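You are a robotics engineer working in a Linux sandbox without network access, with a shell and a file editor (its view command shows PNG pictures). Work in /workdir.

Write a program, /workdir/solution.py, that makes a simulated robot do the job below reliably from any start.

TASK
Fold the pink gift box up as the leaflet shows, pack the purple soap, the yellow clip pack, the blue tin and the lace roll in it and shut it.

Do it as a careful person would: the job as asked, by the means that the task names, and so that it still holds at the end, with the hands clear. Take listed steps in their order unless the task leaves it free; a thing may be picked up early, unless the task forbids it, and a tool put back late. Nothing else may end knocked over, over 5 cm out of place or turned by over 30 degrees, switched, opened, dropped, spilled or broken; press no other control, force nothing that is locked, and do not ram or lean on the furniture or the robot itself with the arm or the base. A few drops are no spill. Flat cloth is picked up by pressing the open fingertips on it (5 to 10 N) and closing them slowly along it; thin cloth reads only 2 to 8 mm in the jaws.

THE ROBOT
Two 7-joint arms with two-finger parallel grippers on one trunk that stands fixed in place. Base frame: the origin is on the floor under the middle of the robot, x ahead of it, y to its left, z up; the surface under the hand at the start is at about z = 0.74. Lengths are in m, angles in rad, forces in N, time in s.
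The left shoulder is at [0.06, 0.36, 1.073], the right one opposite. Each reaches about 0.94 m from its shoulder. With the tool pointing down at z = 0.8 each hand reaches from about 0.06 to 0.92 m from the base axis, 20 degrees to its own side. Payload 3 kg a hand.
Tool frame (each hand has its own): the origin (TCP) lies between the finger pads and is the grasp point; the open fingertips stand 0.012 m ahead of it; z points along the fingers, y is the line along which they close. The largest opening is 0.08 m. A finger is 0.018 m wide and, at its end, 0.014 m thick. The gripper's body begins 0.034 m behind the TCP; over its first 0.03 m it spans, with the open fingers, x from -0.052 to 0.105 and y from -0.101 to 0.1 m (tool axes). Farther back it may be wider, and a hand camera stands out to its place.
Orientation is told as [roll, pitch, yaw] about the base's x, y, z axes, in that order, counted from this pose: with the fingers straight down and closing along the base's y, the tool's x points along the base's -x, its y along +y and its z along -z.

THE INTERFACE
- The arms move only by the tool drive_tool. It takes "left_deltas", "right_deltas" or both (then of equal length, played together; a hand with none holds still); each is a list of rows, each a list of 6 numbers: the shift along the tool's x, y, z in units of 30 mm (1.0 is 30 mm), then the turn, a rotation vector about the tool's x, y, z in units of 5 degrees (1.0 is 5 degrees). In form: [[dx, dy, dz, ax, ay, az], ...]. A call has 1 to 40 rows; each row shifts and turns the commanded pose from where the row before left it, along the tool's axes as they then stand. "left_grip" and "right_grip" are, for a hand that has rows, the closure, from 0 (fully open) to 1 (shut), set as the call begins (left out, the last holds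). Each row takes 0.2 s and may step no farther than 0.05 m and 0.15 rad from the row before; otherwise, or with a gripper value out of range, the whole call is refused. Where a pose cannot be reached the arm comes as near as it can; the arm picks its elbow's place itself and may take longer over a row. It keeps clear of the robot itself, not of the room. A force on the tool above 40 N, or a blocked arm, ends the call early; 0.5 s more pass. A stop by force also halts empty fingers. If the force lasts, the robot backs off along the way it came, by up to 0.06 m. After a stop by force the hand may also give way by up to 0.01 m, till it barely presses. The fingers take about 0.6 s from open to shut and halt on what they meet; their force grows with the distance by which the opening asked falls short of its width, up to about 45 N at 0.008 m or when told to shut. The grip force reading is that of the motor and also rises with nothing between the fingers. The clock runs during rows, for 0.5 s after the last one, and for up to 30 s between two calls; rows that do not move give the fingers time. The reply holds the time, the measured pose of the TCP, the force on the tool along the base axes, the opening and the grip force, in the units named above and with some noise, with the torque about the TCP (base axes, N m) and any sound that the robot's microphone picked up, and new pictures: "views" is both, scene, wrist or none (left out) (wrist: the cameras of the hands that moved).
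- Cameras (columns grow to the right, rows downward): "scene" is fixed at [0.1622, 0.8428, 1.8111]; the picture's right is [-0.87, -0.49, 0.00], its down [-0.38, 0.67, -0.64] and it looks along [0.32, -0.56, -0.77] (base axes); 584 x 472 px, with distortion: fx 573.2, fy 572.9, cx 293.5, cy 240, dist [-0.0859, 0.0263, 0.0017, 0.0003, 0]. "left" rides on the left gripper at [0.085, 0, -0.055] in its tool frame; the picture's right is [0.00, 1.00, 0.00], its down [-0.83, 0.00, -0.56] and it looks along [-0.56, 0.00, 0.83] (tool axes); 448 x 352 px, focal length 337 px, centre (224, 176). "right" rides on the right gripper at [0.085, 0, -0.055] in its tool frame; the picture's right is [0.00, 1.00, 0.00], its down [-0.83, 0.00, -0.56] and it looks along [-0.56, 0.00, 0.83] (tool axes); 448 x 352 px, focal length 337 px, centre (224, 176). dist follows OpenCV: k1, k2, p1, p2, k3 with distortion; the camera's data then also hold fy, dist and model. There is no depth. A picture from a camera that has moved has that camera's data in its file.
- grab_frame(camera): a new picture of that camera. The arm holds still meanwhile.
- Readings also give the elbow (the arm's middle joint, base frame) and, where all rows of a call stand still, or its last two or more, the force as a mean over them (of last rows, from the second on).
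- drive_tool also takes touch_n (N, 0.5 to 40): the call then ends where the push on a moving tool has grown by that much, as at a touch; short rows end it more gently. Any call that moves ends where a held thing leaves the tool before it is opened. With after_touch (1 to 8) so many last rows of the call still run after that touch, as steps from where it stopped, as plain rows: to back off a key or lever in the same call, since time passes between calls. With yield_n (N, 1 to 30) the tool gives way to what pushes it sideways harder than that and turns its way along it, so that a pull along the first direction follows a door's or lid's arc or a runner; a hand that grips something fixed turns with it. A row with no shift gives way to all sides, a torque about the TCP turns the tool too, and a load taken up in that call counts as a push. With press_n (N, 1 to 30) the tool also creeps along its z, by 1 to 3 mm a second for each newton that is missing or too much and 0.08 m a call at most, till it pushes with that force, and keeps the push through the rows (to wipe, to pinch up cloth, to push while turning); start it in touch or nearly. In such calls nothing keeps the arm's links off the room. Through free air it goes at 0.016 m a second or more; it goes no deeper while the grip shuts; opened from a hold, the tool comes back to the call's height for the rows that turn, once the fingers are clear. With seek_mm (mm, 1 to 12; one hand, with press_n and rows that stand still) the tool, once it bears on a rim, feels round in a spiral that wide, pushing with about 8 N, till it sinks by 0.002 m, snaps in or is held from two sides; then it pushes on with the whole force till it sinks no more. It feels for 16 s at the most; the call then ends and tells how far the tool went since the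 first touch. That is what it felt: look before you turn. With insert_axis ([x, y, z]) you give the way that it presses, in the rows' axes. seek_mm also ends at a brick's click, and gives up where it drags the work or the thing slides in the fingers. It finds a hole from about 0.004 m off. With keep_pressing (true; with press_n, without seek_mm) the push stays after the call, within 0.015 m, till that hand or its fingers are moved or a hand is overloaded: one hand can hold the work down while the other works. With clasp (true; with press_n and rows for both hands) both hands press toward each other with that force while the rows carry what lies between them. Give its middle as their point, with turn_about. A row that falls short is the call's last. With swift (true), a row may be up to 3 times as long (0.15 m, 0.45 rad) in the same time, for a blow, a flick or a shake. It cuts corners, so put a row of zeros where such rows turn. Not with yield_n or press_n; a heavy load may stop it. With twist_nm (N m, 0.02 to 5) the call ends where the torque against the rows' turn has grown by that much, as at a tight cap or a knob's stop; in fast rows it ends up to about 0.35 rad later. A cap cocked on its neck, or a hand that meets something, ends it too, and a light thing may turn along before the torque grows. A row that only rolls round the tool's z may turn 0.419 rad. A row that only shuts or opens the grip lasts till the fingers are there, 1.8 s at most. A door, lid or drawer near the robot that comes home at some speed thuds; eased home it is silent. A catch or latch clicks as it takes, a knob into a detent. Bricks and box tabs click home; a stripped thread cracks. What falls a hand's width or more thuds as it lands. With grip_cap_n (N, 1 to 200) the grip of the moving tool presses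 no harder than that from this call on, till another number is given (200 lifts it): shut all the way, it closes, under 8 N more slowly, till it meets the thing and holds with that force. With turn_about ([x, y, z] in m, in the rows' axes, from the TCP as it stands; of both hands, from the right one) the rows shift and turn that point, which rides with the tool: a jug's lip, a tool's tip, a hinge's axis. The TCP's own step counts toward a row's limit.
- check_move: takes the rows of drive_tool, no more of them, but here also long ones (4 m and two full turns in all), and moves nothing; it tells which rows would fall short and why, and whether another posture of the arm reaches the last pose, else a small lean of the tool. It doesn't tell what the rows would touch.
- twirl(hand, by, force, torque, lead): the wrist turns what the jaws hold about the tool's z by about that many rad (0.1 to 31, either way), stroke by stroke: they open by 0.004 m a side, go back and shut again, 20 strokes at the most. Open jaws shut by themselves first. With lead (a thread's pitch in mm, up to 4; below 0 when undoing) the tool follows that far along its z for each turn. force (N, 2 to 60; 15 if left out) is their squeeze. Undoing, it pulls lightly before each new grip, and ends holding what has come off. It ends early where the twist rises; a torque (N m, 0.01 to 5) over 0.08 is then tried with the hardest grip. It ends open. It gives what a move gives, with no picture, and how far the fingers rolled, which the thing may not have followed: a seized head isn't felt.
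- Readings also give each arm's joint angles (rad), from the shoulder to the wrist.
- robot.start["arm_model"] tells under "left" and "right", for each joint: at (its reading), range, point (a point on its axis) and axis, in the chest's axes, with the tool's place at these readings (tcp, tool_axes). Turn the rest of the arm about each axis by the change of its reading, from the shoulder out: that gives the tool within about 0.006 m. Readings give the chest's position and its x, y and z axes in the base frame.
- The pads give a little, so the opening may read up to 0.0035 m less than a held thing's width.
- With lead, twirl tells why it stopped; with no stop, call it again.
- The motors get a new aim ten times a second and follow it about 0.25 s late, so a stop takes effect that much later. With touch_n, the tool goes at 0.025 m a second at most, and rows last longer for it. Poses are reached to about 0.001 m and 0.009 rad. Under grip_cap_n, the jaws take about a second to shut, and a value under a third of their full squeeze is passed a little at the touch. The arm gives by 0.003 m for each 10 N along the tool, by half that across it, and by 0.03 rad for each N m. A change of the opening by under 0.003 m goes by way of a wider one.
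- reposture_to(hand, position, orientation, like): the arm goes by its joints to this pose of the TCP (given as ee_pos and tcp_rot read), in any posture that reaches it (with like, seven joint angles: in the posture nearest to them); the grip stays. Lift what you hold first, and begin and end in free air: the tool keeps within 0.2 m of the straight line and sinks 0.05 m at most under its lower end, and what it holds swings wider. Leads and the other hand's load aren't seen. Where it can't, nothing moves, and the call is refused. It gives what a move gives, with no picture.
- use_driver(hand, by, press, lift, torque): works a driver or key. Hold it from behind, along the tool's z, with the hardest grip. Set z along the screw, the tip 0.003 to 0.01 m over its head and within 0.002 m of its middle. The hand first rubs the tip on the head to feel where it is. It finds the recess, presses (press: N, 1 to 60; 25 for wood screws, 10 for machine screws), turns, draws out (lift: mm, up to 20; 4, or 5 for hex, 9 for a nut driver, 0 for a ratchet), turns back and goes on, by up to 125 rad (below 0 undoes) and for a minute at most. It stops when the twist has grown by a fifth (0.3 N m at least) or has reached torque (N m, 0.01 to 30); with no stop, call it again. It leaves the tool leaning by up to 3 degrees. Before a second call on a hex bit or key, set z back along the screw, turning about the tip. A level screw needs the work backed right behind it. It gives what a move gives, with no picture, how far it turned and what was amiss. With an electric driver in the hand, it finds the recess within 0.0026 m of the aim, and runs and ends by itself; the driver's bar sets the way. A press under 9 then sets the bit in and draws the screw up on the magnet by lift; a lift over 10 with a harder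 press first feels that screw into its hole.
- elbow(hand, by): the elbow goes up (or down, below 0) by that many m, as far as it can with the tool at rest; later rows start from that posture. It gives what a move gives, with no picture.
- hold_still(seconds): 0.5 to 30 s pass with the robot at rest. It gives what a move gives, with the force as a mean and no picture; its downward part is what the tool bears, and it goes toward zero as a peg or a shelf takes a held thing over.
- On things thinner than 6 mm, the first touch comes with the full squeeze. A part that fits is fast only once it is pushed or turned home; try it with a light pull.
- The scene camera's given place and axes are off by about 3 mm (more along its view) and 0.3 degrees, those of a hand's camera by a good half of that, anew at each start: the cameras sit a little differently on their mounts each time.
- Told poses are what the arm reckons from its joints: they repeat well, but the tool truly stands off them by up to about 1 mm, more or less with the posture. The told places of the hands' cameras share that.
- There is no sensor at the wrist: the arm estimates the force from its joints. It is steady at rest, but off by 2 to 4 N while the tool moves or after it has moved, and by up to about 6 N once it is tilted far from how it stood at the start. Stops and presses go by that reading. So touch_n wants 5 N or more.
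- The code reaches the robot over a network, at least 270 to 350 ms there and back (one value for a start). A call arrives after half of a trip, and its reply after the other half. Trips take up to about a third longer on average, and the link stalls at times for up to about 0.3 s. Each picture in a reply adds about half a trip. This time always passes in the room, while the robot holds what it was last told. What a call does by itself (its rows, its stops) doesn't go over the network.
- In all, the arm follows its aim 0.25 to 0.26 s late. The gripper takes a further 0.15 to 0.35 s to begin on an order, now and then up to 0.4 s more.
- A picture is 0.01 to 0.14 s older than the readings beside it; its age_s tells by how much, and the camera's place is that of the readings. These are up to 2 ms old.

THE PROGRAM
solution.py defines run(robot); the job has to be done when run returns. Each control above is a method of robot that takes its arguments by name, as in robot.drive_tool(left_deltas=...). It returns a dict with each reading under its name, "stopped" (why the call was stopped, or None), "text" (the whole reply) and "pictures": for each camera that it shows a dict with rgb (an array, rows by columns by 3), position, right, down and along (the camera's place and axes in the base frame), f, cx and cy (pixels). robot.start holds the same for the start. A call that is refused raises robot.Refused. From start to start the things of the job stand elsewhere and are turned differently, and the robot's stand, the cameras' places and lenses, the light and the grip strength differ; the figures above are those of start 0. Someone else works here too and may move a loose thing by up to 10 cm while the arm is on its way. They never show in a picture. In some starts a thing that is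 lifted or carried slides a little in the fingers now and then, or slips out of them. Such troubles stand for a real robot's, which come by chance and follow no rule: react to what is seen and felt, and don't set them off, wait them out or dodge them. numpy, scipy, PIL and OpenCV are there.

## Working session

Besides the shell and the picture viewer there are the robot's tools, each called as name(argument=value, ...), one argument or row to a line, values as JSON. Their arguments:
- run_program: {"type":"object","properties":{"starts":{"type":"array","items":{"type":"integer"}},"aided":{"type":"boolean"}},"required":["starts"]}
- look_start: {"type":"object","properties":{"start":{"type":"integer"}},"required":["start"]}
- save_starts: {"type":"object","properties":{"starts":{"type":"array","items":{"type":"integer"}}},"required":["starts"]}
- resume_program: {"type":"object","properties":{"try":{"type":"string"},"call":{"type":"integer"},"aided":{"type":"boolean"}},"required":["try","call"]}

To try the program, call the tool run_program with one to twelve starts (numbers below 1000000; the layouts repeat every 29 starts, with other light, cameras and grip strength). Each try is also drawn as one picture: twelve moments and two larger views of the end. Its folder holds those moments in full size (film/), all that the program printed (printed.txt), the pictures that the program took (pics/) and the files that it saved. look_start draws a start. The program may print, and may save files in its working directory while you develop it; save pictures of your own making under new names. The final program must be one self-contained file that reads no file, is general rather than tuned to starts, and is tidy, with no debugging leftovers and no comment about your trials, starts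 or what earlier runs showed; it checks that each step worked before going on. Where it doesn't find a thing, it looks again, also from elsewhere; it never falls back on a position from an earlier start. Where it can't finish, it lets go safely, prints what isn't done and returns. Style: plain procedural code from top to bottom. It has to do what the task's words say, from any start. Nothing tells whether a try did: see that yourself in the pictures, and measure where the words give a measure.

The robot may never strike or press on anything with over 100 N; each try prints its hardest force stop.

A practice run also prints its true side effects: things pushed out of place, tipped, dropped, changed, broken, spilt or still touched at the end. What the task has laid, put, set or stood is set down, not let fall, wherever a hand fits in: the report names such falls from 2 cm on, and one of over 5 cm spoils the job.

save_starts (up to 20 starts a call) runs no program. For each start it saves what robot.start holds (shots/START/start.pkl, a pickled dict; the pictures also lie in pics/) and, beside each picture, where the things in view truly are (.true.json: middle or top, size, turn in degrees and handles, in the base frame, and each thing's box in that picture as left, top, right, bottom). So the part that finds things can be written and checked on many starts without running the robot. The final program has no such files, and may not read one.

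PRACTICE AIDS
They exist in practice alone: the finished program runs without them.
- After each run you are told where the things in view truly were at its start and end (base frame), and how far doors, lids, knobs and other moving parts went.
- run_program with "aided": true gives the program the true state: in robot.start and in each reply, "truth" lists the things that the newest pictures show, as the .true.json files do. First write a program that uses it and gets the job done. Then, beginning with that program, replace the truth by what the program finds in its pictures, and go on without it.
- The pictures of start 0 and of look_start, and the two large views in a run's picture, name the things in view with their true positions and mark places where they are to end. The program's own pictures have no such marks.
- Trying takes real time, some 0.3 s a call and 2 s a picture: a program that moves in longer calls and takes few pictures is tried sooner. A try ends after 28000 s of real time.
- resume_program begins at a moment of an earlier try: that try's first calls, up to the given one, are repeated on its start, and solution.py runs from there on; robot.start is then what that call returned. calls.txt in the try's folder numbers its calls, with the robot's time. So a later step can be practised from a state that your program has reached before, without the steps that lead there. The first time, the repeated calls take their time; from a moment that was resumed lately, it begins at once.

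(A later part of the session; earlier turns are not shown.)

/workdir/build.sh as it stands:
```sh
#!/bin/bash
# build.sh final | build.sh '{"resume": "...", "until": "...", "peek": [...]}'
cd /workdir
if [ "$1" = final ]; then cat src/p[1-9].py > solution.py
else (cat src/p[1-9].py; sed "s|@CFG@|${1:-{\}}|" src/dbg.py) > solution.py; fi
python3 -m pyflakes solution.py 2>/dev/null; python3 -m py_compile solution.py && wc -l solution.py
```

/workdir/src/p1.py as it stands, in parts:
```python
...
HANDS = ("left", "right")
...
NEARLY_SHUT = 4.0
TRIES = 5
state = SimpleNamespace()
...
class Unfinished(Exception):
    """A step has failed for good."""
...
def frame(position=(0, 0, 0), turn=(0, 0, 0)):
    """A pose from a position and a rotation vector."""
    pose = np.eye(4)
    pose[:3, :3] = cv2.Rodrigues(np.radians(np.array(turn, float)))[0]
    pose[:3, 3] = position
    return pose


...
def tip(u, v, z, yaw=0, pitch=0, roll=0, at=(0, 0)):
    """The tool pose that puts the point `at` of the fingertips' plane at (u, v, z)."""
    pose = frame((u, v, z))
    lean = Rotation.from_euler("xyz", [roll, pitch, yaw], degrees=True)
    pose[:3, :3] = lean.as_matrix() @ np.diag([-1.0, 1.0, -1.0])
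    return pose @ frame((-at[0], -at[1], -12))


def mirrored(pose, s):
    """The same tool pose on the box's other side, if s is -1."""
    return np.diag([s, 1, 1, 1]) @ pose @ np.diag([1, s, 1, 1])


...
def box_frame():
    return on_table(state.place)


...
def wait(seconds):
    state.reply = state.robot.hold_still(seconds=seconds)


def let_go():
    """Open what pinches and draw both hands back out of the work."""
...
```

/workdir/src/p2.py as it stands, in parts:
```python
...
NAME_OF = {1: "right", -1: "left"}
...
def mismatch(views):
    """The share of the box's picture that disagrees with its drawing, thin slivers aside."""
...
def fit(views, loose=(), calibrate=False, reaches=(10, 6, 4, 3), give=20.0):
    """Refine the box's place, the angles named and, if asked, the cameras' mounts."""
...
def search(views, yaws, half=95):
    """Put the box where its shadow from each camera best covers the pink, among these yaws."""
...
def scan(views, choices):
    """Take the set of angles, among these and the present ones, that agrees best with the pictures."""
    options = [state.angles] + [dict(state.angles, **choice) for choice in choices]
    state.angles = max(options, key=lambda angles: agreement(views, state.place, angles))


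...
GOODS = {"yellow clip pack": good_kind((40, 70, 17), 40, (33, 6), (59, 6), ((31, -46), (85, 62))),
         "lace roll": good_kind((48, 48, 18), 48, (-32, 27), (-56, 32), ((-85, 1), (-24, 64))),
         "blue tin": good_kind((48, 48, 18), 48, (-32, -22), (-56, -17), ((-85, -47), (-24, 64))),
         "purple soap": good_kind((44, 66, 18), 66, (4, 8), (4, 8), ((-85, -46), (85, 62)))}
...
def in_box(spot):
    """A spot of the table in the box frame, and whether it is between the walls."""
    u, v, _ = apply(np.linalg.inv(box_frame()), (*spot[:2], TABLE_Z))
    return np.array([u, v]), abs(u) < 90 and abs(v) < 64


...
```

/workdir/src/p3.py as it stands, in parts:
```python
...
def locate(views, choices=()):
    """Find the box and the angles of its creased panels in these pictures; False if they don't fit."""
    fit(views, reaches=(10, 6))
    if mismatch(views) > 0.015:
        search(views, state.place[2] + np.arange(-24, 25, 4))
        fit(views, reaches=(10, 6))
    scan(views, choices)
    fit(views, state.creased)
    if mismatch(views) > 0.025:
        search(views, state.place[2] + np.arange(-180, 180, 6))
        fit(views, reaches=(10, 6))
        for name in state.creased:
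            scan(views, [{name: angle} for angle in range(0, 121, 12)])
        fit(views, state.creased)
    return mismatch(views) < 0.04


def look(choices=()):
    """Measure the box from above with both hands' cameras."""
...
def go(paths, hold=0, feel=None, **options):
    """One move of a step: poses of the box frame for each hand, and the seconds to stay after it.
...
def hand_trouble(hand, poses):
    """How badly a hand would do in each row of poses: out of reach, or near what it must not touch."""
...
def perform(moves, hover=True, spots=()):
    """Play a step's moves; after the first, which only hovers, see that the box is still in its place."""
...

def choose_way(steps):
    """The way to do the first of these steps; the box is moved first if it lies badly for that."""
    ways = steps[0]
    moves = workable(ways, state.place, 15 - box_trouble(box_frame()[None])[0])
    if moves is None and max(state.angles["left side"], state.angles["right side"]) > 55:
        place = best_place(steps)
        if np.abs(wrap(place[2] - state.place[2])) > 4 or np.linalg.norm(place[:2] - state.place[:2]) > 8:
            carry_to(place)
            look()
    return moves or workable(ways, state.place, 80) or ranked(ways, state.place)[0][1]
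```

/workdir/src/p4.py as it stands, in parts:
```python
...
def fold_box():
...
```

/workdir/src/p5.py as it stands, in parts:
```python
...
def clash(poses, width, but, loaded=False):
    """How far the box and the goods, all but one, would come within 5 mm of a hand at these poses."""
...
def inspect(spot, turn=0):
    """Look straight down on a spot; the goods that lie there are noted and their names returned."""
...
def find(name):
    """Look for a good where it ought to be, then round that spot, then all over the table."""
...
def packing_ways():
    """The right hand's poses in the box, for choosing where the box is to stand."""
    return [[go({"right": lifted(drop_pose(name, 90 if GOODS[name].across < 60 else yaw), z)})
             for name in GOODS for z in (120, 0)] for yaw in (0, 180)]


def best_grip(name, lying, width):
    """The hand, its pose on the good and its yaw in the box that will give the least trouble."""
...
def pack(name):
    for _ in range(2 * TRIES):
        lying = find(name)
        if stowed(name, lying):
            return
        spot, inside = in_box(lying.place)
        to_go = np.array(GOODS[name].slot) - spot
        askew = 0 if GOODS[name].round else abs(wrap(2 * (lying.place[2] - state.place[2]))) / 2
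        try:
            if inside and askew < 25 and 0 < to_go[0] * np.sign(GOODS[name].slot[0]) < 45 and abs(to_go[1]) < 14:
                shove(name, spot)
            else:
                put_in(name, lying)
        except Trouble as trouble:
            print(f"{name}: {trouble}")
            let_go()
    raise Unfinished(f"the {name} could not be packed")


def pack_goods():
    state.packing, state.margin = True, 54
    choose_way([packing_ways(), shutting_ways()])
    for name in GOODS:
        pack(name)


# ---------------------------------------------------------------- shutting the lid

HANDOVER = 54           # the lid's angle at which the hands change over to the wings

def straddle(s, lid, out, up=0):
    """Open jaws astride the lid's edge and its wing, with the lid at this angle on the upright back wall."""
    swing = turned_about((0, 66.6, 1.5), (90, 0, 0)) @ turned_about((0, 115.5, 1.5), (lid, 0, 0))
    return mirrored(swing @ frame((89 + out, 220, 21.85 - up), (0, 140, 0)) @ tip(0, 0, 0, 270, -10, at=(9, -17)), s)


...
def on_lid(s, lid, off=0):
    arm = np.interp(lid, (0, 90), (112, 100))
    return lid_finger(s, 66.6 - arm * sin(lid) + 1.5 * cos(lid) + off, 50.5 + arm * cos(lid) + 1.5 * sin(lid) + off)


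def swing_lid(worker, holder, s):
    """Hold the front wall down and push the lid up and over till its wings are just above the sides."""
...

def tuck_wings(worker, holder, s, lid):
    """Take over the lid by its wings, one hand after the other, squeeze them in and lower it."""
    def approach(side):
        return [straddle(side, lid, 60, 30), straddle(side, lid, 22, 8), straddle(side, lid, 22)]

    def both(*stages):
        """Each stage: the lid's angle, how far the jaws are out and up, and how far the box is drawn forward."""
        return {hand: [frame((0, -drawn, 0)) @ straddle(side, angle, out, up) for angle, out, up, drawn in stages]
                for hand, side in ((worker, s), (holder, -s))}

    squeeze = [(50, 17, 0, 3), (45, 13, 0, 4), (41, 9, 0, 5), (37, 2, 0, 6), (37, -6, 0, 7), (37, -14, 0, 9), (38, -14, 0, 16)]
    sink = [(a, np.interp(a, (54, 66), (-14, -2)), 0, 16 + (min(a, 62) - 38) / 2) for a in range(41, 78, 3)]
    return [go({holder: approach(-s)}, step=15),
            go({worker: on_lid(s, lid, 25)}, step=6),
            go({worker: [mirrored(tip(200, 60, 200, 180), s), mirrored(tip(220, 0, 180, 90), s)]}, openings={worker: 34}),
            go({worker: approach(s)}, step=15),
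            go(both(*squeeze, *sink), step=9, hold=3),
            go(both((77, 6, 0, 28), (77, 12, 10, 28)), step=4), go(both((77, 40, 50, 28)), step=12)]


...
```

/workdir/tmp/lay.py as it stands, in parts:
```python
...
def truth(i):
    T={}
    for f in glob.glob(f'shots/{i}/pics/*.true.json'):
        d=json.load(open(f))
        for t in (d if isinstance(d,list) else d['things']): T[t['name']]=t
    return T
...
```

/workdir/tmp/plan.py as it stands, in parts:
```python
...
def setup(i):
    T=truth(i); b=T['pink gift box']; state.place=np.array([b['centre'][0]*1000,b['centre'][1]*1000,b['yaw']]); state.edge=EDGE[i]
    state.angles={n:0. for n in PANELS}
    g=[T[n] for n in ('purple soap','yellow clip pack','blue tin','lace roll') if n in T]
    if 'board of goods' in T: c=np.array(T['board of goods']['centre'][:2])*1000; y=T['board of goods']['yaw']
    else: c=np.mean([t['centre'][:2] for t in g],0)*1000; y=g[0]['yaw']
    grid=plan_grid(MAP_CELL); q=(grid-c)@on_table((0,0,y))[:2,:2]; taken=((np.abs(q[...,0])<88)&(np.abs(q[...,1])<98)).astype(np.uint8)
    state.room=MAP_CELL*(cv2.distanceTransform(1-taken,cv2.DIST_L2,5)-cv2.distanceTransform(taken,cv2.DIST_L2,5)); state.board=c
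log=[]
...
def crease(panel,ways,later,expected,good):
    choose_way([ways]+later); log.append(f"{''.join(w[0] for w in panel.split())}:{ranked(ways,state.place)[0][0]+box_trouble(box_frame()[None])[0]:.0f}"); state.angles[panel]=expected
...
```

```bash
cd /workdir && python3 - <<'E'
s=open('/workdir/src/p5.py').read()
s=s.replace("HANDOVER = 54 ","HANDOVER = 51 ")
a=s.index('def tuck_wings'); 
s=s[:a]+'''def tuck_wings(worker, holder, s):
    """Take the lid over by its wings, one hand after the other, squeeze them in and lower it.

    The wings are squeezed till one of them lies on its finger's pad, which centres the loose box.
    """
    def approach(side):
        return [straddle(side, HANDOVER, out, up) for out, up in ((60, 30), (25, 8), (25, 0))]

    def both(*stages):
        """Each stage: the lid's angle, how far the jaws are out and up, and how far the box is drawn forward."""
        return {hand: [frame((0, -drawn, 0)) @ straddle(side, angle, out, up) for angle, out, up, drawn in stages]
                for hand, side in ((worker, s), (holder, -s))}

    squeeze = [(47, 18, 0, 3), (44, 13, 0, 4), (41, 9, 0, 5), (37, 2, 0, 6), (37, -6, 0, 7), (37, -14, 0, 9), (38, -14, 0, 16)]
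    sink = [(a, np.interp(a, (53, 68), (-14, 8)), 0, 16 + (min(a, 62) - 38) / 2) for a in range(41, 72, 3)]
    return [go({holder: approach(-s)}, step=15),
            go({worker: on_lid(s, HANDOVER, 25)}, step=6),
            go({worker: [mirrored(tip(200, 60, 200, 180), s), mirrored(tip(220, 0, 180, 90), s)]}, openings={worker: 34}),
            go({worker: approach(s)}, step=15),
            go(both(*squeeze, *sink), step=9, hold=5),
            go(both((71, 14, 12, 28)), step=4), go(both((71, 40, 50, 28)), step=12)]


def shutting_ways():
    return [swing_lid(*hands, s) + tuck_wings(*hands, s) for hands, s in ((HANDS[::-1], 1), (HANDS, -1))]


def press_lid(hand):
    def finger(z):
        return {hand: tip(0, -25, z, 90)}

    return [go(finger(150), openings={hand: NEARLY_SHUT}), go(finger(115), step=15), go(finger(50), step=3, hold=8),
            go(finger(62), step=3), go(finger(100), step=15)]


def wings_inside():
    return state.angles["back wall"] > 78 and state.angles["lid"] > 50


def shut_box():
    """Tuck the wings in and press the lid home, till it is seen to stay down with no hand on it."""
    def shape(back, lid):
        return {"back wall": back, "lid": lid, **{name + " wing": 88 if lid > 45 else 55 for name in NAME_OF.values()}}

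    state.margin = 0
    shapes = [shape(back, lid) for back in (35, 50, 65, 80, 90) for lid in range(0, 91, 10)]
    for _ in range(TRIES + 1):
        try:
            if wings_inside():
                perform(choose_way([[press_lid(hand) for hand in HANDS]], carrying=False))
                state.angles.update(shape(89, 92))
                wait(5)
            else:
                perform(choose_way([shutting_ways()]))
                state.angles.update(shape(89, 66))
                state.place = state.place + (*box_frame()[:2, 1] * -35, 0)
        except Trouble as trouble:
            print(f"lid: {trouble}")
            let_go()
        look(shapes)
        if state.angles["back wall"] > 84 and state.angles["back wall"] + state.angles["lid"] > 177:
            return
    raise Unfinished("the lid would not stay shut")
'''
s=s.replace('''    for name in GOODS:
        pack(name)
''','''    for name in GOODS:
        pack(name)
    seen = inspect(state.place)
    for name in GOODS:
        if name not in seen or not in_box(seen[name].place)[1]:
            pack(name)
''')
s=s.replace('''    raise Unfinished(f"the {name} could not be packed")''','''    if not in_box(find(name).place)[1]:
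        raise Unfinished(f"the {name} could not be packed")''')
open('/workdir/src/p5.py','w').write(s)

s=open('/workdir/src/p3.py').read()
a=s.index('    if mismatch(views) > 0.025:\n        search(views, state.place[2] + np.arange(-180'); b=s.index('    return mismatch(views) < 0.04')
s=s[:a]+'''    for turns in (np.arange(-24, 25, 4), np.arange(-180, 180, 6)):
        if mismatch(views) > 0.025:
            search(views, state.place[2] + turns)
            fit(views, reaches=(10, 6))
            scan(views, choices)
            for name in state.creased:
                scan(views, [{name: angle} for angle in range(0, 121, 12)])
            fit(views, state.creased)
'''+s[b:]
s=s.replace("def choose_way(steps):","def choose_way(steps, carrying=True):").replace('''    if moves is None and max(''','''    if moves is None and carrying and max(''')
open('/workdir/src/p3.py','w').write(s)
E
cat tmp/plan.py
```

```text
import sys,pickle,glob,time,json
exec(''.join(open(f'/workdir/src/{p}.py').read() for p in ('p1','p2','p3','p4')))
sys.path.insert(0,'/workdir/tmp'); from lay import truth
np.set_printoptions(precision=0,suppress=True,linewidth=200)
EDGE={0:300,1:300,2:300,3:250,4:250,5:400,6:250,7:400,8:250,9:350,10:300,11:300,12:250,13:350,14:300,15:350,16:300,17:350,18:300,19:250,20:250,21:350,22:400,23:350,24:350,25:300,26:300,27:300,28:250}
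def setup(i):
    T=truth(i); b=T['pink gift box']; state.place=np.array([b['centre'][0]*1000,b['centre'][1]*1000,b['yaw']]); state.edge=EDGE[i]
    state.angles={n:0. for n in PANELS}
    g=[T[n] for n in ('purple soap','yellow clip pack','blue tin','lace roll') if n in T]
    if 'board of goods' in T: c=np.array(T['board of goods']['centre'][:2])*1000; y=T['board of goods']['yaw']
    else: c=np.mean([t['centre'][:2] for t in g],0)*1000; y=g[0]['yaw']
    grid=plan_grid(MAP_CELL); q=(grid-c)@on_table((0,0,y))[:2,:2]; taken=((np.abs(q[...,0])<88)&(np.abs(q[...,1])<98)).astype(np.uint8)
    state.room=MAP_CELL*(cv2.distanceTransform(1-taken,cv2.DIST_L2,5)-cv2.distanceTransform(taken,cv2.DIST_L2,5)); state.board=c
log=[]
def perform(moves,**k): pass
def drive(*a,**k): pass
def look(*a): pass
def rehearse(*a): return True
_carry=carry_to
def carry_to(t):
    state.place=np.array(t,float); log.append(f'[{t[0]-state.edge:.0f},{t[1]:.0f},{t[2]:.0f}]')
def crease(panel,ways,later,expected,good):
    choose_way([ways]+later); log.append(f"{''.join(w[0] for w in panel.split())}:{ranked(ways,state.place)[0][0]+box_trouble(box_frame()[None])[0]:.0f}"); state.angles[panel]=expected
def lock_front_wall(ways):
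    crease('front wall',ways,[],90,0); state.angles.update({'wall top':80,'inner wall':99})
if __name__=='__main__':
  for i in range(29):
    setup(i); state.creased=[]; log=[]; t=time.time(); fold_box(); print(i,state.edge,' '.join(log),f'{time.time()-t:.0f}s')
```

```bash
cd /workdir && python3 - <<'E'
s=open('tmp/plan.py').read()
s=s.replace("('p1','p2','p3','p4')","('p1','p2','p3','p4','p5')")
s=s.replace("    setup(i); state.creased=[]; log=[]; t=time.time(); fold_box(); print(i,state.edge,' '.join(log),f'{time.time()-t:.0f}s')",
'''    setup(i); state.creased=[]; log=[]; state.margin=14; t=time.time(); fold_box()
    state.margin=54; crease('p',packing_ways(),[shutting_ways()],0,0); T=truth(i)
    state.lying={n:SimpleNamespace(place=np.array([*np.array(T[n]['centre'][:2])*1000,T[n]['yaw']]),level=8) for n in GOODS if n in T}
    for n in list(state.lying):
        w=min(80,GOODS[n].across+18); h,g,y=best_grip(n,state.lying[n],w); state.room,keep=state.room*0+999,state.room
        log.append(f"{h[0]}{hand_trouble(h,g[None,None])[0]:.0f}/{clash([g],w,n):.0f}"); state.room=keep; del state.lying[n]
    state.margin=0; crease('s',shutting_ways(),[],0,0)
    print(i,state.edge,' '.join(log),f'{time.time()-t:.0f}s')''')
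s=s.replace("for i in range(29):","for i in (map(int,sys.argv[1:]) if sys.argv[1:] else range(29)):")
open('tmp/plan.py','w').write(s)
E
time python3 tmp/plan.py
```

```text
0 300 rs:0 [216,80,-60] ls:-7 rfe:-5 rbe:-5 lfe:-3 lbe:-6 fw:-5 [168,60,-60] rw:1 lw:4 f:-0 bw:0 [216,120,-70] p:0 r0/0 l1/0 r-1/0 r6/0 s:2 1s
1 300 ls:-4 rs:-3 [216,40,-60] rfe:-5 rbe:-5 lfe:-3 lbe:-6 fw:-5 [168,-20,-50] rw:-2 lw:-3 f:-2 bw:-2 p:-2 r68/0 r-2/0 r-0/0 r-0/0 [204,0,-100] s:-1 1s
2 300 rs:22 [216,60,-60] ls:-7 rfe:-5 rbe:-5 lfe:-3 lbe:-6 fw:-5 [168,-20,-50] rw:-2 lw:-3 f:-2 bw:-2 p:-2 r-1/0 r-0/0 r0/0 r-2/0 [204,0,-80] s:-1 1s
3 250 ls:-4 rs:-3 [240,80,-50] rfe:-6 rbe:1 lfe:12 lbe:-7 fw:-6 [204,60,-130] rw:-3 lw:6 f:-3 [252,0,-50] bw:-4 p:-2 r-4/0 r-3/0 r-4/0 r-3/0 s:-0 1s
4 250 ls:-5 rs:-4 rfe:-3 rbe:-2 [228,60,-60] lfe:-2 lbe:-5 [240,60,-50] fw:-6 [192,20,-50] rw:-3 lw:-3 f:-2 [252,60,-50] bw:-5 [252,120,-70] p:0 l1/0 r-2/0 r-1/0 r-3/0 [276,60,-60] s:0 1s
5 400 ls:-2 [216,100,-100] rs:-4 rfe:0 rbe:-2 lfe:-1 lbe:-2 [204,20,-50] fw:-3 [72,-20,-50] rw:-2 lw:-2 f:-2 bw:-5 p:-2 r-1/0 r1/0 r0/0 r-1/0 [108,0,-80] s:-1 1s
6 250 rs:-9 ls:-7 rfe:-9 [240,80,-50] rbe:1 lfe:12 lbe:-7 fw:-6 [192,-20,-50] rw:-3 lw:-3 f:-3 [252,0,-50] bw:-4 p:-2 r-5/0 l1/0 r-6/0 r-5/0 s:-0 1s
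7 400 ls:93 [132,180,-80] rs:-6 rfe:-3 rbe:10 lfe:-3 lbe:-5 [204,240,-130] fw:-2 [60,280,-130] rw:-2 lw:-1 f:-3 [108,140,-70] bw:-2 [108,180,-70] p:1 l-0/0 r-1/0 r-0/0 l0/0 [144,120,-60] s:1 1s
8 250 rs:0 [216,180,-90] ls:-8 rfe:-4 [192,260,-120] rbe:-6 [204,140,-50] lfe:14 lbe:1 [240,160,-50] fw:-5 [144,100,-50] rw:-4 lw:-4 f:-3 [240,160,-60] bw:-3 [252,200,-70] p:1 l-2/0 l0/0 l-1/0 l-0/0 [276,180,-120] s:14 2s
9 350 rs:12 ls:12 rfe:-4 [216,100,-110] rbe:-4 lfe:-3 lbe:-3 fw:7 rw:9 [132,200,-120] lw:-0 [120,140,-50] f:0 bw:-4 [192,160,-120] p:1 l0/0 r-5/0 r-4/0 l-1/0 s:6 1s
10 300 rs:-6 ls:-6 rfe:-4 [216,100,-60] rbe:-4 lfe:0 lbe:-6 fw:-5 [192,140,-120] rw:-1 lw:2 f:0 bw:2 p:0 r-4/0 l-0/0 r-5/0 r-3/0 [204,60,-70] s:-1 1s
11 300 rs:-5 ls:13 [216,40,-60] rfe:-5 rbe:-5 lfe:-3 lbe:-6 fw:-5 [168,-20,-50] rw:-2 lw:-3 f:-2 bw:-2 [192,20,-70] p:-1 r-6/0 r-5/0 r-5/0 l1/0 s:-1 1s
12 250 rs:-10 ls:-8 rfe:-6 [240,100,-50] rbe:10 lfe:14 lbe:-7 fw:-6 [192,60,-50] rw:2 lw:2 f:-2 [228,80,-50] bw:-5 [276,160,-60] p:1 l0/0 r-2/0 r-0/0 l0/0 [276,100,-60] s:11 1s
13 350 rs:-4 [216,60,-70] ls:-6 rfe:2 rbe:-4 lfe:-1 lbe:-4 fw:7 [120,40,-60] rw:-1 lw:-2 f:-0 bw:-2 [156,80,-70] p:-0 r-1/0 r-3/0 r-1/0 r-3/0 s:-1 1s
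14 300 ls:78 [216,200,-70] rs:-7 rfe:-3 [216,240,-100] rbe:-4 lfe:4 lbe:-4 [204,140,-50] fw:-5 [96,100,-50] rw:-4 lw:-4 f:-3 [228,160,-60] bw:-2 [204,200,-70] p:1 l0/0 r0/0 r4/0 l1/0 [240,140,-60] s:5 1s
15 350 ls:17 [180,220,-80] rs:-6 rfe:-2 [72,300,-120] rbe:-6 [180,220,-90] lfe:-3 lbe:-4 [204,180,-50] fw:-3 [60,100,-50] rw:-1 lw:1 f:-2 [192,160,-60] bw:-2 [156,200,-70] p:2 l1/0 l-1/0 l1/0 l0/0 [192,140,-60] s:3 2s
16 300 ls:5 [216,80,-60] rs:-6 rfe:-5 rbe:-5 lfe:-3 lbe:-6 fw:-5 [168,20,-60] rw:-1 lw:-2 f:-1 bw:0 [204,60,-70] p:-1 r-2/0 r-4/0 r-4/0 r-2/0 s:-1 1s
17 350 ls:68 [216,100,-110] rs:-5 rfe:13 rbe:-4 lfe:-3 lbe:-3 fw:7 rw:9 [120,40,-60] lw:-2 f:-0 bw:-2 [156,100,-70] p:-0 r-3/0 r-3/0 r-2/0 r-4/0 s:0 1s
18 300 rs:-4 [216,80,-60] ls:-7 rfe:-5 rbe:-5 lfe:-3 lbe:-6 fw:-5 [168,60,-60] rw:1 lw:4 f:-0 bw:0 [216,100,-70] p:0 r-4/0 r-2/0 r-3/0 r-2/0 s:-0 1s
19 250 rs:-9 ls:-8 rfe:-8 [240,80,-50] rbe:1 lfe:12 lbe:-7 fw:-6 [192,20,-50] rw:-3 lw:-3 f:-2 [252,0,-50] bw:-4 p:10 r-6/0 r-4/0 r-5/0 r-5/0 s:-0 1s
20 250 ls:-3 rs:-1 [240,140,-50] rfe:-6 [192,200,-120] rbe:-7 [216,100,-60] lfe:-4 lbe:-8 [240,140,-50] fw:-6 [192,100,-60] rw:2 lw:6 f:-1 [228,100,-60] bw:-4 [276,180,-120] p:1 r-5/0 l-1/0 l-2/0 r-4/0 s:14 2s
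21 350 ls:-2 rs:-1 [204,20,-60] rfe:-4 rbe:-4 lfe:7 lbe:-5 fw:4 [120,-20,-50] rw:-2 lw:-2 f:-2 bw:-4 [144,0,-70] p:-2 r-5/0 r-3/0 r-3/0 r-5/0 s:-1 1s
22 400 ls:35 [216,100,-110] rs:-4 [216,40,-90] rfe:-0 rbe:-3 lfe:-1 lbe:5 [204,160,-130] fw:-2 [72,40,-60] rw:-1 lw:-2 f:-0 bw:-4 [108,80,-70] p:-0 r-3/0 r-1/0 r-3/0 r-2/0 s:-1 2s
23 350 ls:-3 rs:-3 rfe:-1 rbe:-0 lfe:12 lbe:1 [204,60,-50] fw:-4 [120,-20,-50] rw:-2 lw:-2 f:-2 bw:-4 [144,20,-70] p:-1 r-3/0 r-4/0 r-5/0 r-3/0 s:-1 1s
24 350 rs:49 [216,0,-70] ls:-6 rfe:-3 rbe:-4 lfe:-1 lbe:-5 fw:7 [120,-20,-50] rw:-2 lw:-2 f:-2 bw:-4 p:-2 r-2/0 r1/0 r-1/0 r-0/0 [156,0,-80] s:-1 1s
25 300 rs:5 [216,140,-70] ls:-7 rfe:-4 [228,120,-90] rbe:1 lfe:2 lbe:6 [204,160,-50] fw:-5 [156,120,-70] rw:-1 lw:4 [168,120,-50] f:-0 bw:-1 [216,180,-70] p:1 l0/0 l-1/0 l1/0 l-1/0 [228,120,-120] s:1 2s
26 300 ls:61 [216,160,-80] rs:-6 rfe:-3 rbe:14 lfe:-4 lbe:-5 [204,180,-50] fw:-5 [192,180,-120] rw:-0 lw:2 [168,120,-50] f:-0 bw:-2 [240,140,-120] p:1 r-4/0 l-1/0 l-1/0 r-3/0 s:2 1s
27 300 rs:-6 ls:-6 rfe:-2 [228,140,-90] rbe:1 lfe:2 lbe:1 [204,160,-50] fw:-5 [156,120,-70] rw:-1 lw:4 [168,120,-50] f:-0 bw:-2 [216,160,-70] p:1 l-1/0 l0/0 l1/0 l-1/0 s:12 1s
28 250 rs:1 ls:2 rfe:6 [156,240,-130] rbe:-7 [228,100,-60] lfe:-2 lbe:-5 [240,120,-50] fw:-6 [192,80,-60] rw:0 lw:-2 f:-1 [228,100,-60] bw:-4 [276,140,-60] p:1 r-1/0 l-1/0 l1/0 l0/0 [276,80,-60] s:6 2s
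real	0m37.895s
user	0m37.391s
sys	0m0.647s
```

```bash
cd /workdir && ./build.sh '{"tries":3}'
```

```text
1715 solution.py
```

run_program(
  starts=[1,7,14,17],
  aided=true,
)

```text
start 1: the program ran to its end; ended at 645 s after 192 calls; force stops 2, the hardest at 47 N; side effects: none; picture: runs/074_start1/film.png
truly, at the start (base frame, m): pink gift box middle [0.549, 0.064, 0.741], turned -19.0 degrees; purple soap middle [0.709, -0.2, 0.757], turned -38.0 degrees; pink gift box inside top [0.55, 0.065, 0.743], turned -19.0 degrees; yellow clip pack middle [0.776, -0.252, 0.756], turned -38.0 degrees; blue tin middle [0.72, -0.323, 0.757], turned -38.0 degrees; lace roll middle [0.653, -0.272, 0.757], turned -38.0 degrees; board of goods middle [0.716, -0.26, 0.744], turned -38.0 degrees; pink gift box back wall middle [0.579, 0.15, 0.741], turned to -0.0 degrees (shut 90.0, open 0.0); pink gift box left back ear middle [0.469, 0.188, 0.741], turned to 0.0 degrees (shut 90.0, open 0.0); pink gift box lid middle [0.607, 0.231, 0.741], turned to -0.0 degrees (shut 90.0, open 0.0); pink gift box left side middle [0.439, 0.102, 0.741], turned to 0.0 degrees (shut 90.0, open 0.0); pink gift box right back ear middle [0.688, 0.111, 0.741], turned to 0.0 degrees (shut 90.0, open 0.0); pink gift box left lid wing middle [0.509, 0.268, 0.741], turned to 0.0 degrees (shut 90.0, open 0.0); pink gift box right side middle [0.659, 0.025, 0.741], turned to 0.0 degrees (shut 90.0, open 0.0); pink gift box right lid wing middle [0.708, 0.199, 0.741], turned to 0.0 degrees (shut 90.0, open 0.0); pink gift box front wall middle [0.519, -0.023, 0.741], turned to -0.0 degrees (shut 90.0, open 0.0)
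truly, at the end (base frame, m): pink gift box middle [0.523, 0.039, 0.742], turned -44.0 degrees; purple soap middle [0.709, -0.2, 0.757], turned -38.0 degrees; pink gift box inside top [0.524, 0.04, 0.743], turned -44.0 degrees; lace roll middle [0.653, -0.272, 0.757], turned -38.0 degrees; pink gift box right front ear middle [0.527, -0.053, 0.771], turned to 90.6 degrees (shut 90.0, open 0.0); pink gift box right side middle [0.591, -0.029, 0.766], turned to 79.4 degrees (shut 90.0, open 0.0); pink gift box inner wall middle [0.464, -0.021, 0.795], turned to 45.7 degrees (shut 90.0, open 0.0); pink gift box left lid wing middle [0.574, 0.241, 0.742], turned to 0.4 degrees (shut 90.0, open 0.0); pink gift box wall top middle [0.451, -0.035, 0.777], turned to 56.3 degrees (shut 90.0, open 0.0); pink gift box right back ear middle [0.618, 0.037, 0.771], turned to 85.2 degrees (shut 90.0, open 0.0); pink gift box left back ear middle [0.519, 0.135, 0.772], turned to 83.3 degrees (shut 90.0, open 0.0); pink gift box front wall middle [0.463, -0.022, 0.758], turned to 40.9 degrees (shut 90.0, open 0.0); pink gift box lid middle [0.647, 0.165, 0.742], turned to 0.0 degrees (shut 90.0, open 0.0); pink gift box lid flap middle [0.704, 0.223, 0.742], turned to 0.1 degrees (shut 90.0, open 0.0); pink gift box left front ear middle [0.43, 0.042, 0.772], turned to 90.2 degrees (shut 90.0, open 0.0); pink gift box back wall middle [0.587, 0.104, 0.742], turned to -0.1 degrees (shut 90.0, open 0.0)
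truly, parts that move: pink gift box back wall turns from 90 (shut) to 0 (open) degrees: -0 at the start, -0.8 to 1.3 on the way, -0.1 at the end; pink gift box left back ear turns from 90 (shut) to 0 (open) degrees: 0 at the start, -0.3 to 150.5 on the way, 83.3 at the end; pink gift box lid turns from 90 (shut) to 0 (open) degrees: -0 at the start, -0 to 0.2 on the way, 0 at the end; pink gift box left side turns from 90 (shut) to 0 (open) degrees: 0 at the start, 0 to 130.6 on the way, 76.9 at the end; pink gift box right back ear turns from 90 (shut) to 0 (open) degrees: 0 at the start, -1.1 to 149.1 on the way, 85.2 at the end; pink gift box left lid wing turns from 90 (shut) to 0 (open) degrees: 0 at the start, 0 to 0.4 on the way, 0.4 at the end; pink gift box right side turns from 90 (shut) to 0 (open) degrees: 0 at the start, 0 to 134.8 on the way, 79.4 at the end; pink gift box right lid wing turns from 90 (shut) to 0 (open) degrees: 0 at the start, 0 to 0.4 on the way, 0.4 at the end
survey (call 0, real 0)
  edge 300.0 v3 c3 t=14 at[549,64,-19] mm=0.000 err[-0.1,-0.5,-0.4]
left side (call 3, real 14)
  look v5 c19 t=70 at[552,64,-19] mm=0.000 err[0.1,-0.2,-0.3] LS=4
  look v7 c35 t=126 at[555,64,-19] mm=0.000 err[-0.6,0.0,-0.3] LS=77
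right side (call 35, real 119)
  look v9 c51 t=180 at[555,63,-19] mm=0.000 err[0.2,-0.8,-0.4] RS=79/79
right front ear (call 51, real 175)
  carry [516.  40. -60.]
  look v11 c61 t=205 at[516,40,-60] mm=0.000 err[0.4,-0.8,0.1] RFE=-1/-1
  look v13 c73 t=245 at[520,37,-57] mm=0.000 err[0.3,-0.2,-0.1] RFE=90/90
right back ear (call 73, real 255)
  look v15 c85 t=288 at[515,32,-60] mm=0.000 err[-0.5,0.0,-0.1] RBE=85/86
left front ear (call 85, real 296)
  look v17 c97 t=327 at[513,37,-62] mm=0.000 err[-0.8,0.1,-0.0] LFE=90/90
left back ear (call 97, real 337)
  look v19 c109 t=366 at[506,35,-60] mm=0.000 err[-0.1,-0.4,-0.6] LBE=83/83
front wall (call 109, real 379)
  look v21 c136 t=454 at[497,26,-60] mm=0.001 err[0.6,0.6,-0.3] FW=60 WT=0/56 IW=101/51
  carry [504.  20. -50.]
  look v23 c146 t=483 at[504,20,-50] mm=0.000 err[0.2,-0.2,0.1] FW=58/51 WT=1/55 IW=102/51
front wall: stopped in row 4 (right hand): the force on the tool passed its limit at 43 N (the readings are from after the stop); the commanded pose is now the measured one
  look v25 c169 t=563 at[513,29,-47] mm=0.000 err[-0.5,0.3,-0.3] FW=44/40 WT=36/56 IW=69/50
front wall: stopped in row 4 (right hand): the force on the tool passed its limit at 47 N (the readings are from after the stop); the commanded pose is now the measured one
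  look v27 c192 t=644 at[523,39,-45] mm=0.000 err[-0.1,-0.4,-0.6] FW=44/41 WT=34/56 IW=68/46
Not done: the front wall did not lock

start 7: the program ran to its end; ended at 65 s after 15 calls; force stops 0; side effects: none; picture: runs/074_start7/film.png
truly, at the start (base frame, m): pink gift box middle [0.581, 0.207, 0.741], turned 1.0 degrees; purple soap middle [0.559, -0.118, 0.757], turned 61.0 degrees; pink gift box inside top [0.581, 0.209, 0.743], turned 1.0 degrees; yellow clip pack middle [0.6, -0.045, 0.756], turned 61.0 degrees; blue tin middle [0.68, -0.09, 0.757], turned 61.0 degrees; lace roll middle [0.639, -0.163, 0.757], turned 61.0 degrees; board of goods middle [0.617, -0.103, 0.744], turned 61.0 degrees; pink gift box left side middle [0.464, 0.205, 0.741], turned to 0.0 degrees (shut 90.0, open 0.0); pink gift box left back ear middle [0.463, 0.296, 0.741], turned to 0.0 degrees (shut 90.0, open 0.0); pink gift box left front ear middle [0.466, 0.113, 0.741], turned to -0.0 degrees (shut 90.0, open 0.0); pink gift box back wall middle [0.579, 0.298, 0.741], turned to -0.0 degrees (shut 90.0, open 0.0); pink gift box front wall middle [0.582, 0.116, 0.741], turned to -0.0 degrees (shut 90.0, open 0.0); pink gift box left lid wing middle [0.473, 0.386, 0.741], turned to 0.0 degrees (shut 90.0, open 0.0); pink gift box wall top middle [0.582, 0.088, 0.741], turned to -0.0 degrees (shut 90.0, open 0.0); pink gift box inner wall middle [0.583, 0.06, 0.741], turned to -0.0 degrees (shut 90.0, open 0.0); pink gift box lid middle [0.578, 0.384, 0.741], turned to -0.0 degrees (shut 90.0, open 0.0)
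truly, at the end (base frame, m): pink gift box middle [0.581, 0.207, 0.741], turned 1.0 degrees; purple soap middle [0.559, -0.118, 0.757], turned 61.0 degrees; pink gift box inside top [0.581, 0.209, 0.743], turned 1.0 degrees; yellow clip pack middle [0.6, -0.045, 0.756], turned 61.0 degrees; blue tin middle [0.68, -0.09, 0.757], turned 61.0 degrees; lace roll middle [0.639, -0.163, 0.757], turned 61.0 degrees; pink gift box wall top middle [0.582, 0.088, 0.741], turned to -0.0 degrees (shut 90.0, open 0.0); pink gift box front wall middle [0.582, 0.116, 0.741], turned to -0.0 degrees (shut 90.0, open 0.0); pink gift box inner wall middle [0.583, 0.06, 0.741], turned to -0.0 degrees (shut 90.0, open 0.0); pink gift box lid flap middle [0.577, 0.466, 0.741], turned to 0.0 degrees (shut 90.0, open 0.0); pink gift box lid middle [0.578, 0.384, 0.741], turned to -0.0 degrees (shut 90.0, open 0.0); pink gift box right lid wing middle [0.683, 0.389, 0.741], turned to 0.0 degrees (shut 90.0, open 0.0); pink gift box left front ear middle [0.466, 0.113, 0.741], turned to -0.0 degrees (shut 90.0, open 0.0); pink gift box left lid wing middle [0.473, 0.386, 0.741], turned to 0.0 degrees (shut 90.0, open 0.0); pink gift box right front ear middle [0.698, 0.116, 0.741], turned to -0.0 degrees (shut 90.0, open 0.0); pink gift box back wall middle [0.579, 0.298, 0.741], turned to -0.0 degrees (shut 90.0, open 0.0)
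truly, parts that move: pink gift box left side turns from 90 (shut) to 0 (open) degrees: 0 at the start, 0 to 0 on the way, 0 at the end; pink gift box left back ear turns from 90 (shut) to 0 (open) degrees: 0 at the start, 0 to 0 on the way, 0 at the end; pink gift box left front ear turns from 90 (shut) to 0 (open) degrees: -0 at the start, -0 to -0 on the way, -0 at the end; pink gift box back wall turns from 90 (shut) to 0 (open) degrees: -0 at the start, -0 to -0 on the way, -0 at the end; pink gift box front wall turns from 90 (shut) to 0 (open) degrees: -0 at the start, -0 to -0 on the way, -0 at the end; pink gift box left lid wing turns from 90 (shut) to 0 (open) degrees: 0 at the start, 0 to 0 on the way, 0 at the end; pink gift box wall top turns from 90 (shut) to 0 (open) degrees: -0 at the start, -0 to -0 on the way, -0 at the end; pink gift box inner wall turns from 90 (shut) to 0 (open) degrees: -0 at the start, -0 to -0 on the way, -0 at the end
survey (call 0, real 0)
  edge 398.0 v3 c3 t=15 at[580,207,1] mm=0.000 err[-1.0,-0.2,-0.2]
left side (call 3, real 13)
left side: an arm fell short
  look v4 c7 t=33 at[580,207,1] mm=0.000 err[-0.9,-0.1,-0.2] LS=-0
left side: an arm fell short
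  look v5 c11 t=49 at[580,207,1] mm=0.000 err[-0.8,0.4,-0.2] LS=0
left side: an arm fell short
  look v6 c15 t=65 at[580,207,1] mm=0.000 err[-0.9,0.2,-0.2] LS=-0
Not done: the left side could not be folded

start 14: the program ran to its end; ended at 184 s after 49 calls; force stops 0; side effects: none; picture: runs/074_start14/film.png
truly, at the start (base frame, m): pink gift box middle [0.483, 0.289, 0.741], turned 13.0 degrees; purple soap middle [0.627, -0.072, 0.757], turned 70.0 degrees; pink gift box inside top [0.483, 0.29, 0.743], turned 13.0 degrees; yellow clip pack middle [0.656, 0.007, 0.756], turned 70.0 degrees; blue tin middle [0.741, -0.025, 0.757], turned 70.0 degrees; lace roll middle [0.712, -0.104, 0.757], turned 70.0 degrees; pink gift box right back ear middle [0.577, 0.403, 0.741], turned to 0.0 degrees (shut 90.0, open 0.0); pink gift box back wall middle [0.463, 0.378, 0.741], turned to -0.0 degrees (shut 90.0, open 0.0); pink gift box right side middle [0.597, 0.314, 0.741], turned to 0.0 degrees (shut 90.0, open 0.0); pink gift box right lid wing middle [0.547, 0.488, 0.741], turned to 0.0 degrees (shut 90.0, open 0.0); pink gift box lid middle [0.445, 0.462, 0.741], turned to -0.0 degrees (shut 90.0, open 0.0); pink gift box right front ear middle [0.617, 0.224, 0.741], turned to -0.0 degrees (shut 90.0, open 0.0); pink gift box front wall middle [0.503, 0.2, 0.741], turned to -0.0 degrees (shut 90.0, open 0.0); pink gift box wall top middle [0.509, 0.172, 0.741], turned to -0.0 degrees (shut 90.0, open 0.0); pink gift box left back ear middle [0.35, 0.352, 0.741], turned to 0.0 degrees (shut 90.0, open 0.0); pink gift box left side middle [0.37, 0.263, 0.741], turned to 0.0 degrees (shut 90.0, open 0.0)
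truly, at the end (base frame, m): pink gift box middle [0.492, 0.289, 0.741], turned 12.0 degrees; purple soap middle [0.627, -0.072, 0.757], turned 70.0 degrees; pink gift box inside top [0.492, 0.29, 0.743], turned 12.0 degrees; yellow clip pack middle [0.656, 0.007, 0.756], turned 70.0 degrees; blue tin middle [0.741, -0.025, 0.757], turned 70.0 degrees; lace roll middle [0.712, -0.104, 0.757], turned 70.0 degrees; pink gift box wall top middle [0.518, 0.172, 0.742], turned to -0.0 degrees (shut 90.0, open 0.0); pink gift box front wall middle [0.512, 0.2, 0.742], turned to 0.1 degrees (shut 90.0, open 0.0); pink gift box inner wall middle [0.524, 0.146, 0.742], turned to -0.0 degrees (shut 90.0, open 0.0); pink gift box lid flap middle [0.437, 0.542, 0.742], turned to -0.0 degrees (shut 90.0, open 0.0); pink gift box lid middle [0.454, 0.462, 0.742], turned to -0.0 degrees (shut 90.0, open 0.0); pink gift box right lid wing middle [0.557, 0.487, 0.742], turned to 0.0 degrees (shut 90.0, open 0.0); pink gift box left front ear middle [0.399, 0.174, 0.742], turned to 0.0 degrees (shut 90.0, open 0.0); pink gift box back wall middle [0.473, 0.378, 0.742], turned to 0.0 degrees (shut 90.0, open 0.0); pink gift box left side middle [0.379, 0.264, 0.741], turned to -0.0 degrees (shut 90.0, open 0.0); pink gift box left lid wing middle [0.351, 0.442, 0.742], turned to -0.0 degrees (shut 90.0, open 0.0)
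truly, parts that move: pink gift box right back ear turns from 90 (shut) to 0 (open) degrees: 0 at the start, 0 to 0 on the way, 0 at the end; pink gift box back wall turns from 90 (shut) to 0 (open) degrees: -0 at the start, -0 to -0 on the way, 0 at the end; pink gift box right side turns from 90 (shut) to 0 (open) degrees: 0 at the start, 0 to 0.1 on the way, 0.1 at the end; pink gift box right lid wing turns from 90 (shut) to 0 (open) degrees: 0 at the start, 0 to 0 on the way, 0 at the end; pink gift box lid turns from 90 (shut) to 0 (open) degrees: -0 at the start, -0 to -0 on the way, -0 at the end; pink gift box right front ear turns from 90 (shut) to 0 (open) degrees: -0 at the start, -0 to -0 on the way, 0 at the end; pink gift box front wall turns from 90 (shut) to 0 (open) degrees: -0 at the start, -0 to 0.1 on the way, 0.1 at the end; pink gift box wall top turns from 90 (shut) to 0 (open) degrees: -0 at the start, -0 to -0 on the way, -0 at the end
survey (call 0, real 0)
  edge 302.0 v3 c3 t=15 at[483,289,13] mm=0.000 err[0.2,-0.1,-0.5]
left side (call 3, real 14)
  look v5 c19 t=73 at[486,289,12] mm=0.000 err[-0.0,-0.2,0.4] LS=-1/0
  look v7 c34 t=129 at[489,289,12] mm=0.000 err[0.0,0.1,0.3] LS=-1/0
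  look v9 c49 t=183 at[492,289,12] mm=0.000 err[0.2,-0.2,0.3] LS=-1/-0
Not done: the left side could not be folded

start 17: the program ran to its end; ended at 173 s after 50 calls; force stops 0; side effects: none; picture: runs/074_start17/film.png
truly, at the start (base frame, m): pink gift box middle [0.631, 0.223, 0.741], turned 13.0 degrees; purple soap middle [0.498, -0.2, 0.757], turned 45.0 degrees; pink gift box inside top [0.63, 0.225, 0.743], turned 13.0 degrees; yellow clip pack middle [0.557, -0.14, 0.756], turned 45.0 degrees; blue tin middle [0.621, -0.204, 0.757], turned 45.0 degrees; lace roll middle [0.562, -0.264, 0.757], turned 45.0 degrees; pink gift box left side middle [0.518, 0.196, 0.741], turned to 0.0 degrees (shut 90.0, open 0.0); pink gift box left front ear middle [0.539, 0.106, 0.741], turned to -0.0 degrees (shut 90.0, open 0.0); pink gift box left back ear middle [0.497, 0.284, 0.741], turned to 0.0 degrees (shut 90.0, open 0.0); pink gift box front wall middle [0.652, 0.134, 0.741], turned to -0.0 degrees (shut 90.0, open 0.0); board of goods middle [0.558, -0.2, 0.744], turned 45.0 degrees; pink gift box back wall middle [0.61, 0.312, 0.741], turned to -0.0 degrees (shut 90.0, open 0.0); pink gift box wall top middle [0.658, 0.107, 0.741], turned to -0.0 degrees (shut 90.0, open 0.0); pink gift box left lid wing middle [0.487, 0.374, 0.741], turned to 0.0 degrees (shut 90.0, open 0.0); pink gift box inner wall middle [0.664, 0.08, 0.741], turned to -0.0 degrees (shut 90.0, open 0.0); pink gift box lid middle [0.59, 0.395, 0.741], turned to -0.0 degrees (shut 90.0, open 0.0)
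truly, at the end (base frame, m): pink gift box middle [0.641, 0.222, 0.741], turned 13.0 degrees; purple soap middle [0.498, -0.2, 0.757], turned 45.0 degrees; pink gift box inside top [0.641, 0.224, 0.743], turned 13.0 degrees; yellow clip pack middle [0.557, -0.14, 0.756], turned 45.0 degrees; blue tin middle [0.621, -0.204, 0.757], turned 45.0 degrees; lace roll middle [0.562, -0.264, 0.757], turned 45.0 degrees; pink gift box lid flap middle [0.583, 0.474, 0.742], turned to -0.0 degrees (shut 90.0, open 0.0); pink gift box wall top middle [0.668, 0.106, 0.742], turned to -0.0 degrees (shut 90.0, open 0.0); pink gift box front wall middle [0.662, 0.133, 0.742], turned to 0.0 degrees (shut 90.0, open 0.0); pink gift box lid middle [0.601, 0.395, 0.742], turned to -0.0 degrees (shut 90.0, open 0.0); pink gift box inner wall middle [0.675, 0.079, 0.742], turned to -0.0 degrees (shut 90.0, open 0.0); pink gift box left front ear middle [0.549, 0.106, 0.742], turned to 0.0 degrees (shut 90.0, open 0.0); pink gift box right lid wing middle [0.703, 0.421, 0.742], turned to 0.0 degrees (shut 90.0, open 0.0); pink gift box left side middle [0.528, 0.196, 0.741], turned to 0.0 degrees (shut 90.0, open 0.0); pink gift box back wall middle [0.621, 0.311, 0.742], turned to 0.0 degrees (shut 90.0, open 0.0); pink gift box left lid wing middle [0.498, 0.374, 0.742], turned to -0.0 degrees (shut 90.0, open 0.0)
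truly, parts that move: pink gift box left side turns from 90 (shut) to 0 (open) degrees: 0 at the start, 0 to 0 on the way, 0 at the end; pink gift box left front ear turns from 90 (shut) to 0 (open) degrees: -0 at the start, -0 to -0 on the way, 0 at the end; pink gift box left back ear turns from 90 (shut) to 0 (open) degrees: 0 at the start, 0 to 0.1 on the way, 0.1 at the end; pink gift box front wall turns from 90 (shut) to 0 (open) degrees: -0 at the start, -0 to -0 on the way, 0 at the end; pink gift box back wall turns from 90 (shut) to 0 (open) degrees: -0 at the start, -0 to 0.1 on the way, 0 at the end; pink gift box wall top turns from 90 (shut) to 0 (open) degrees: -0 at the start, -0 to -0 on the way, -0 at the end; pink gift box left lid wing turns from 90 (shut) to 0 (open) degrees: 0 at the start, 0 to 0 on the way, -0 at the end; pink gift box inner wall turns from 90 (shut) to 0 (open) degrees: -0 at the start, -0 to -0 on the way, -0 at the end
survey (call 0, real 0)
  edge 352.0 v3 c3 t=15 at[631,222,13] mm=0.000 err[0.2,-0.6,0.2]
left side (call 3, real 13)
left side: an arm fell short
  look v5 c18 t=63 at[635,223,13] mm=0.000 err[0.1,-0.3,0.2] LS=-1/0
  look v7 c34 t=117 at[638,222,13] mm=0.000 err[0.3,-0.5,0.0] LS=-1/0
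  look v9 c50 t=173 at[642,222,13] mm=0.000 err[0.8,0.0,-0.0] LS=-1/0
Not done: the left side could not be folded
```

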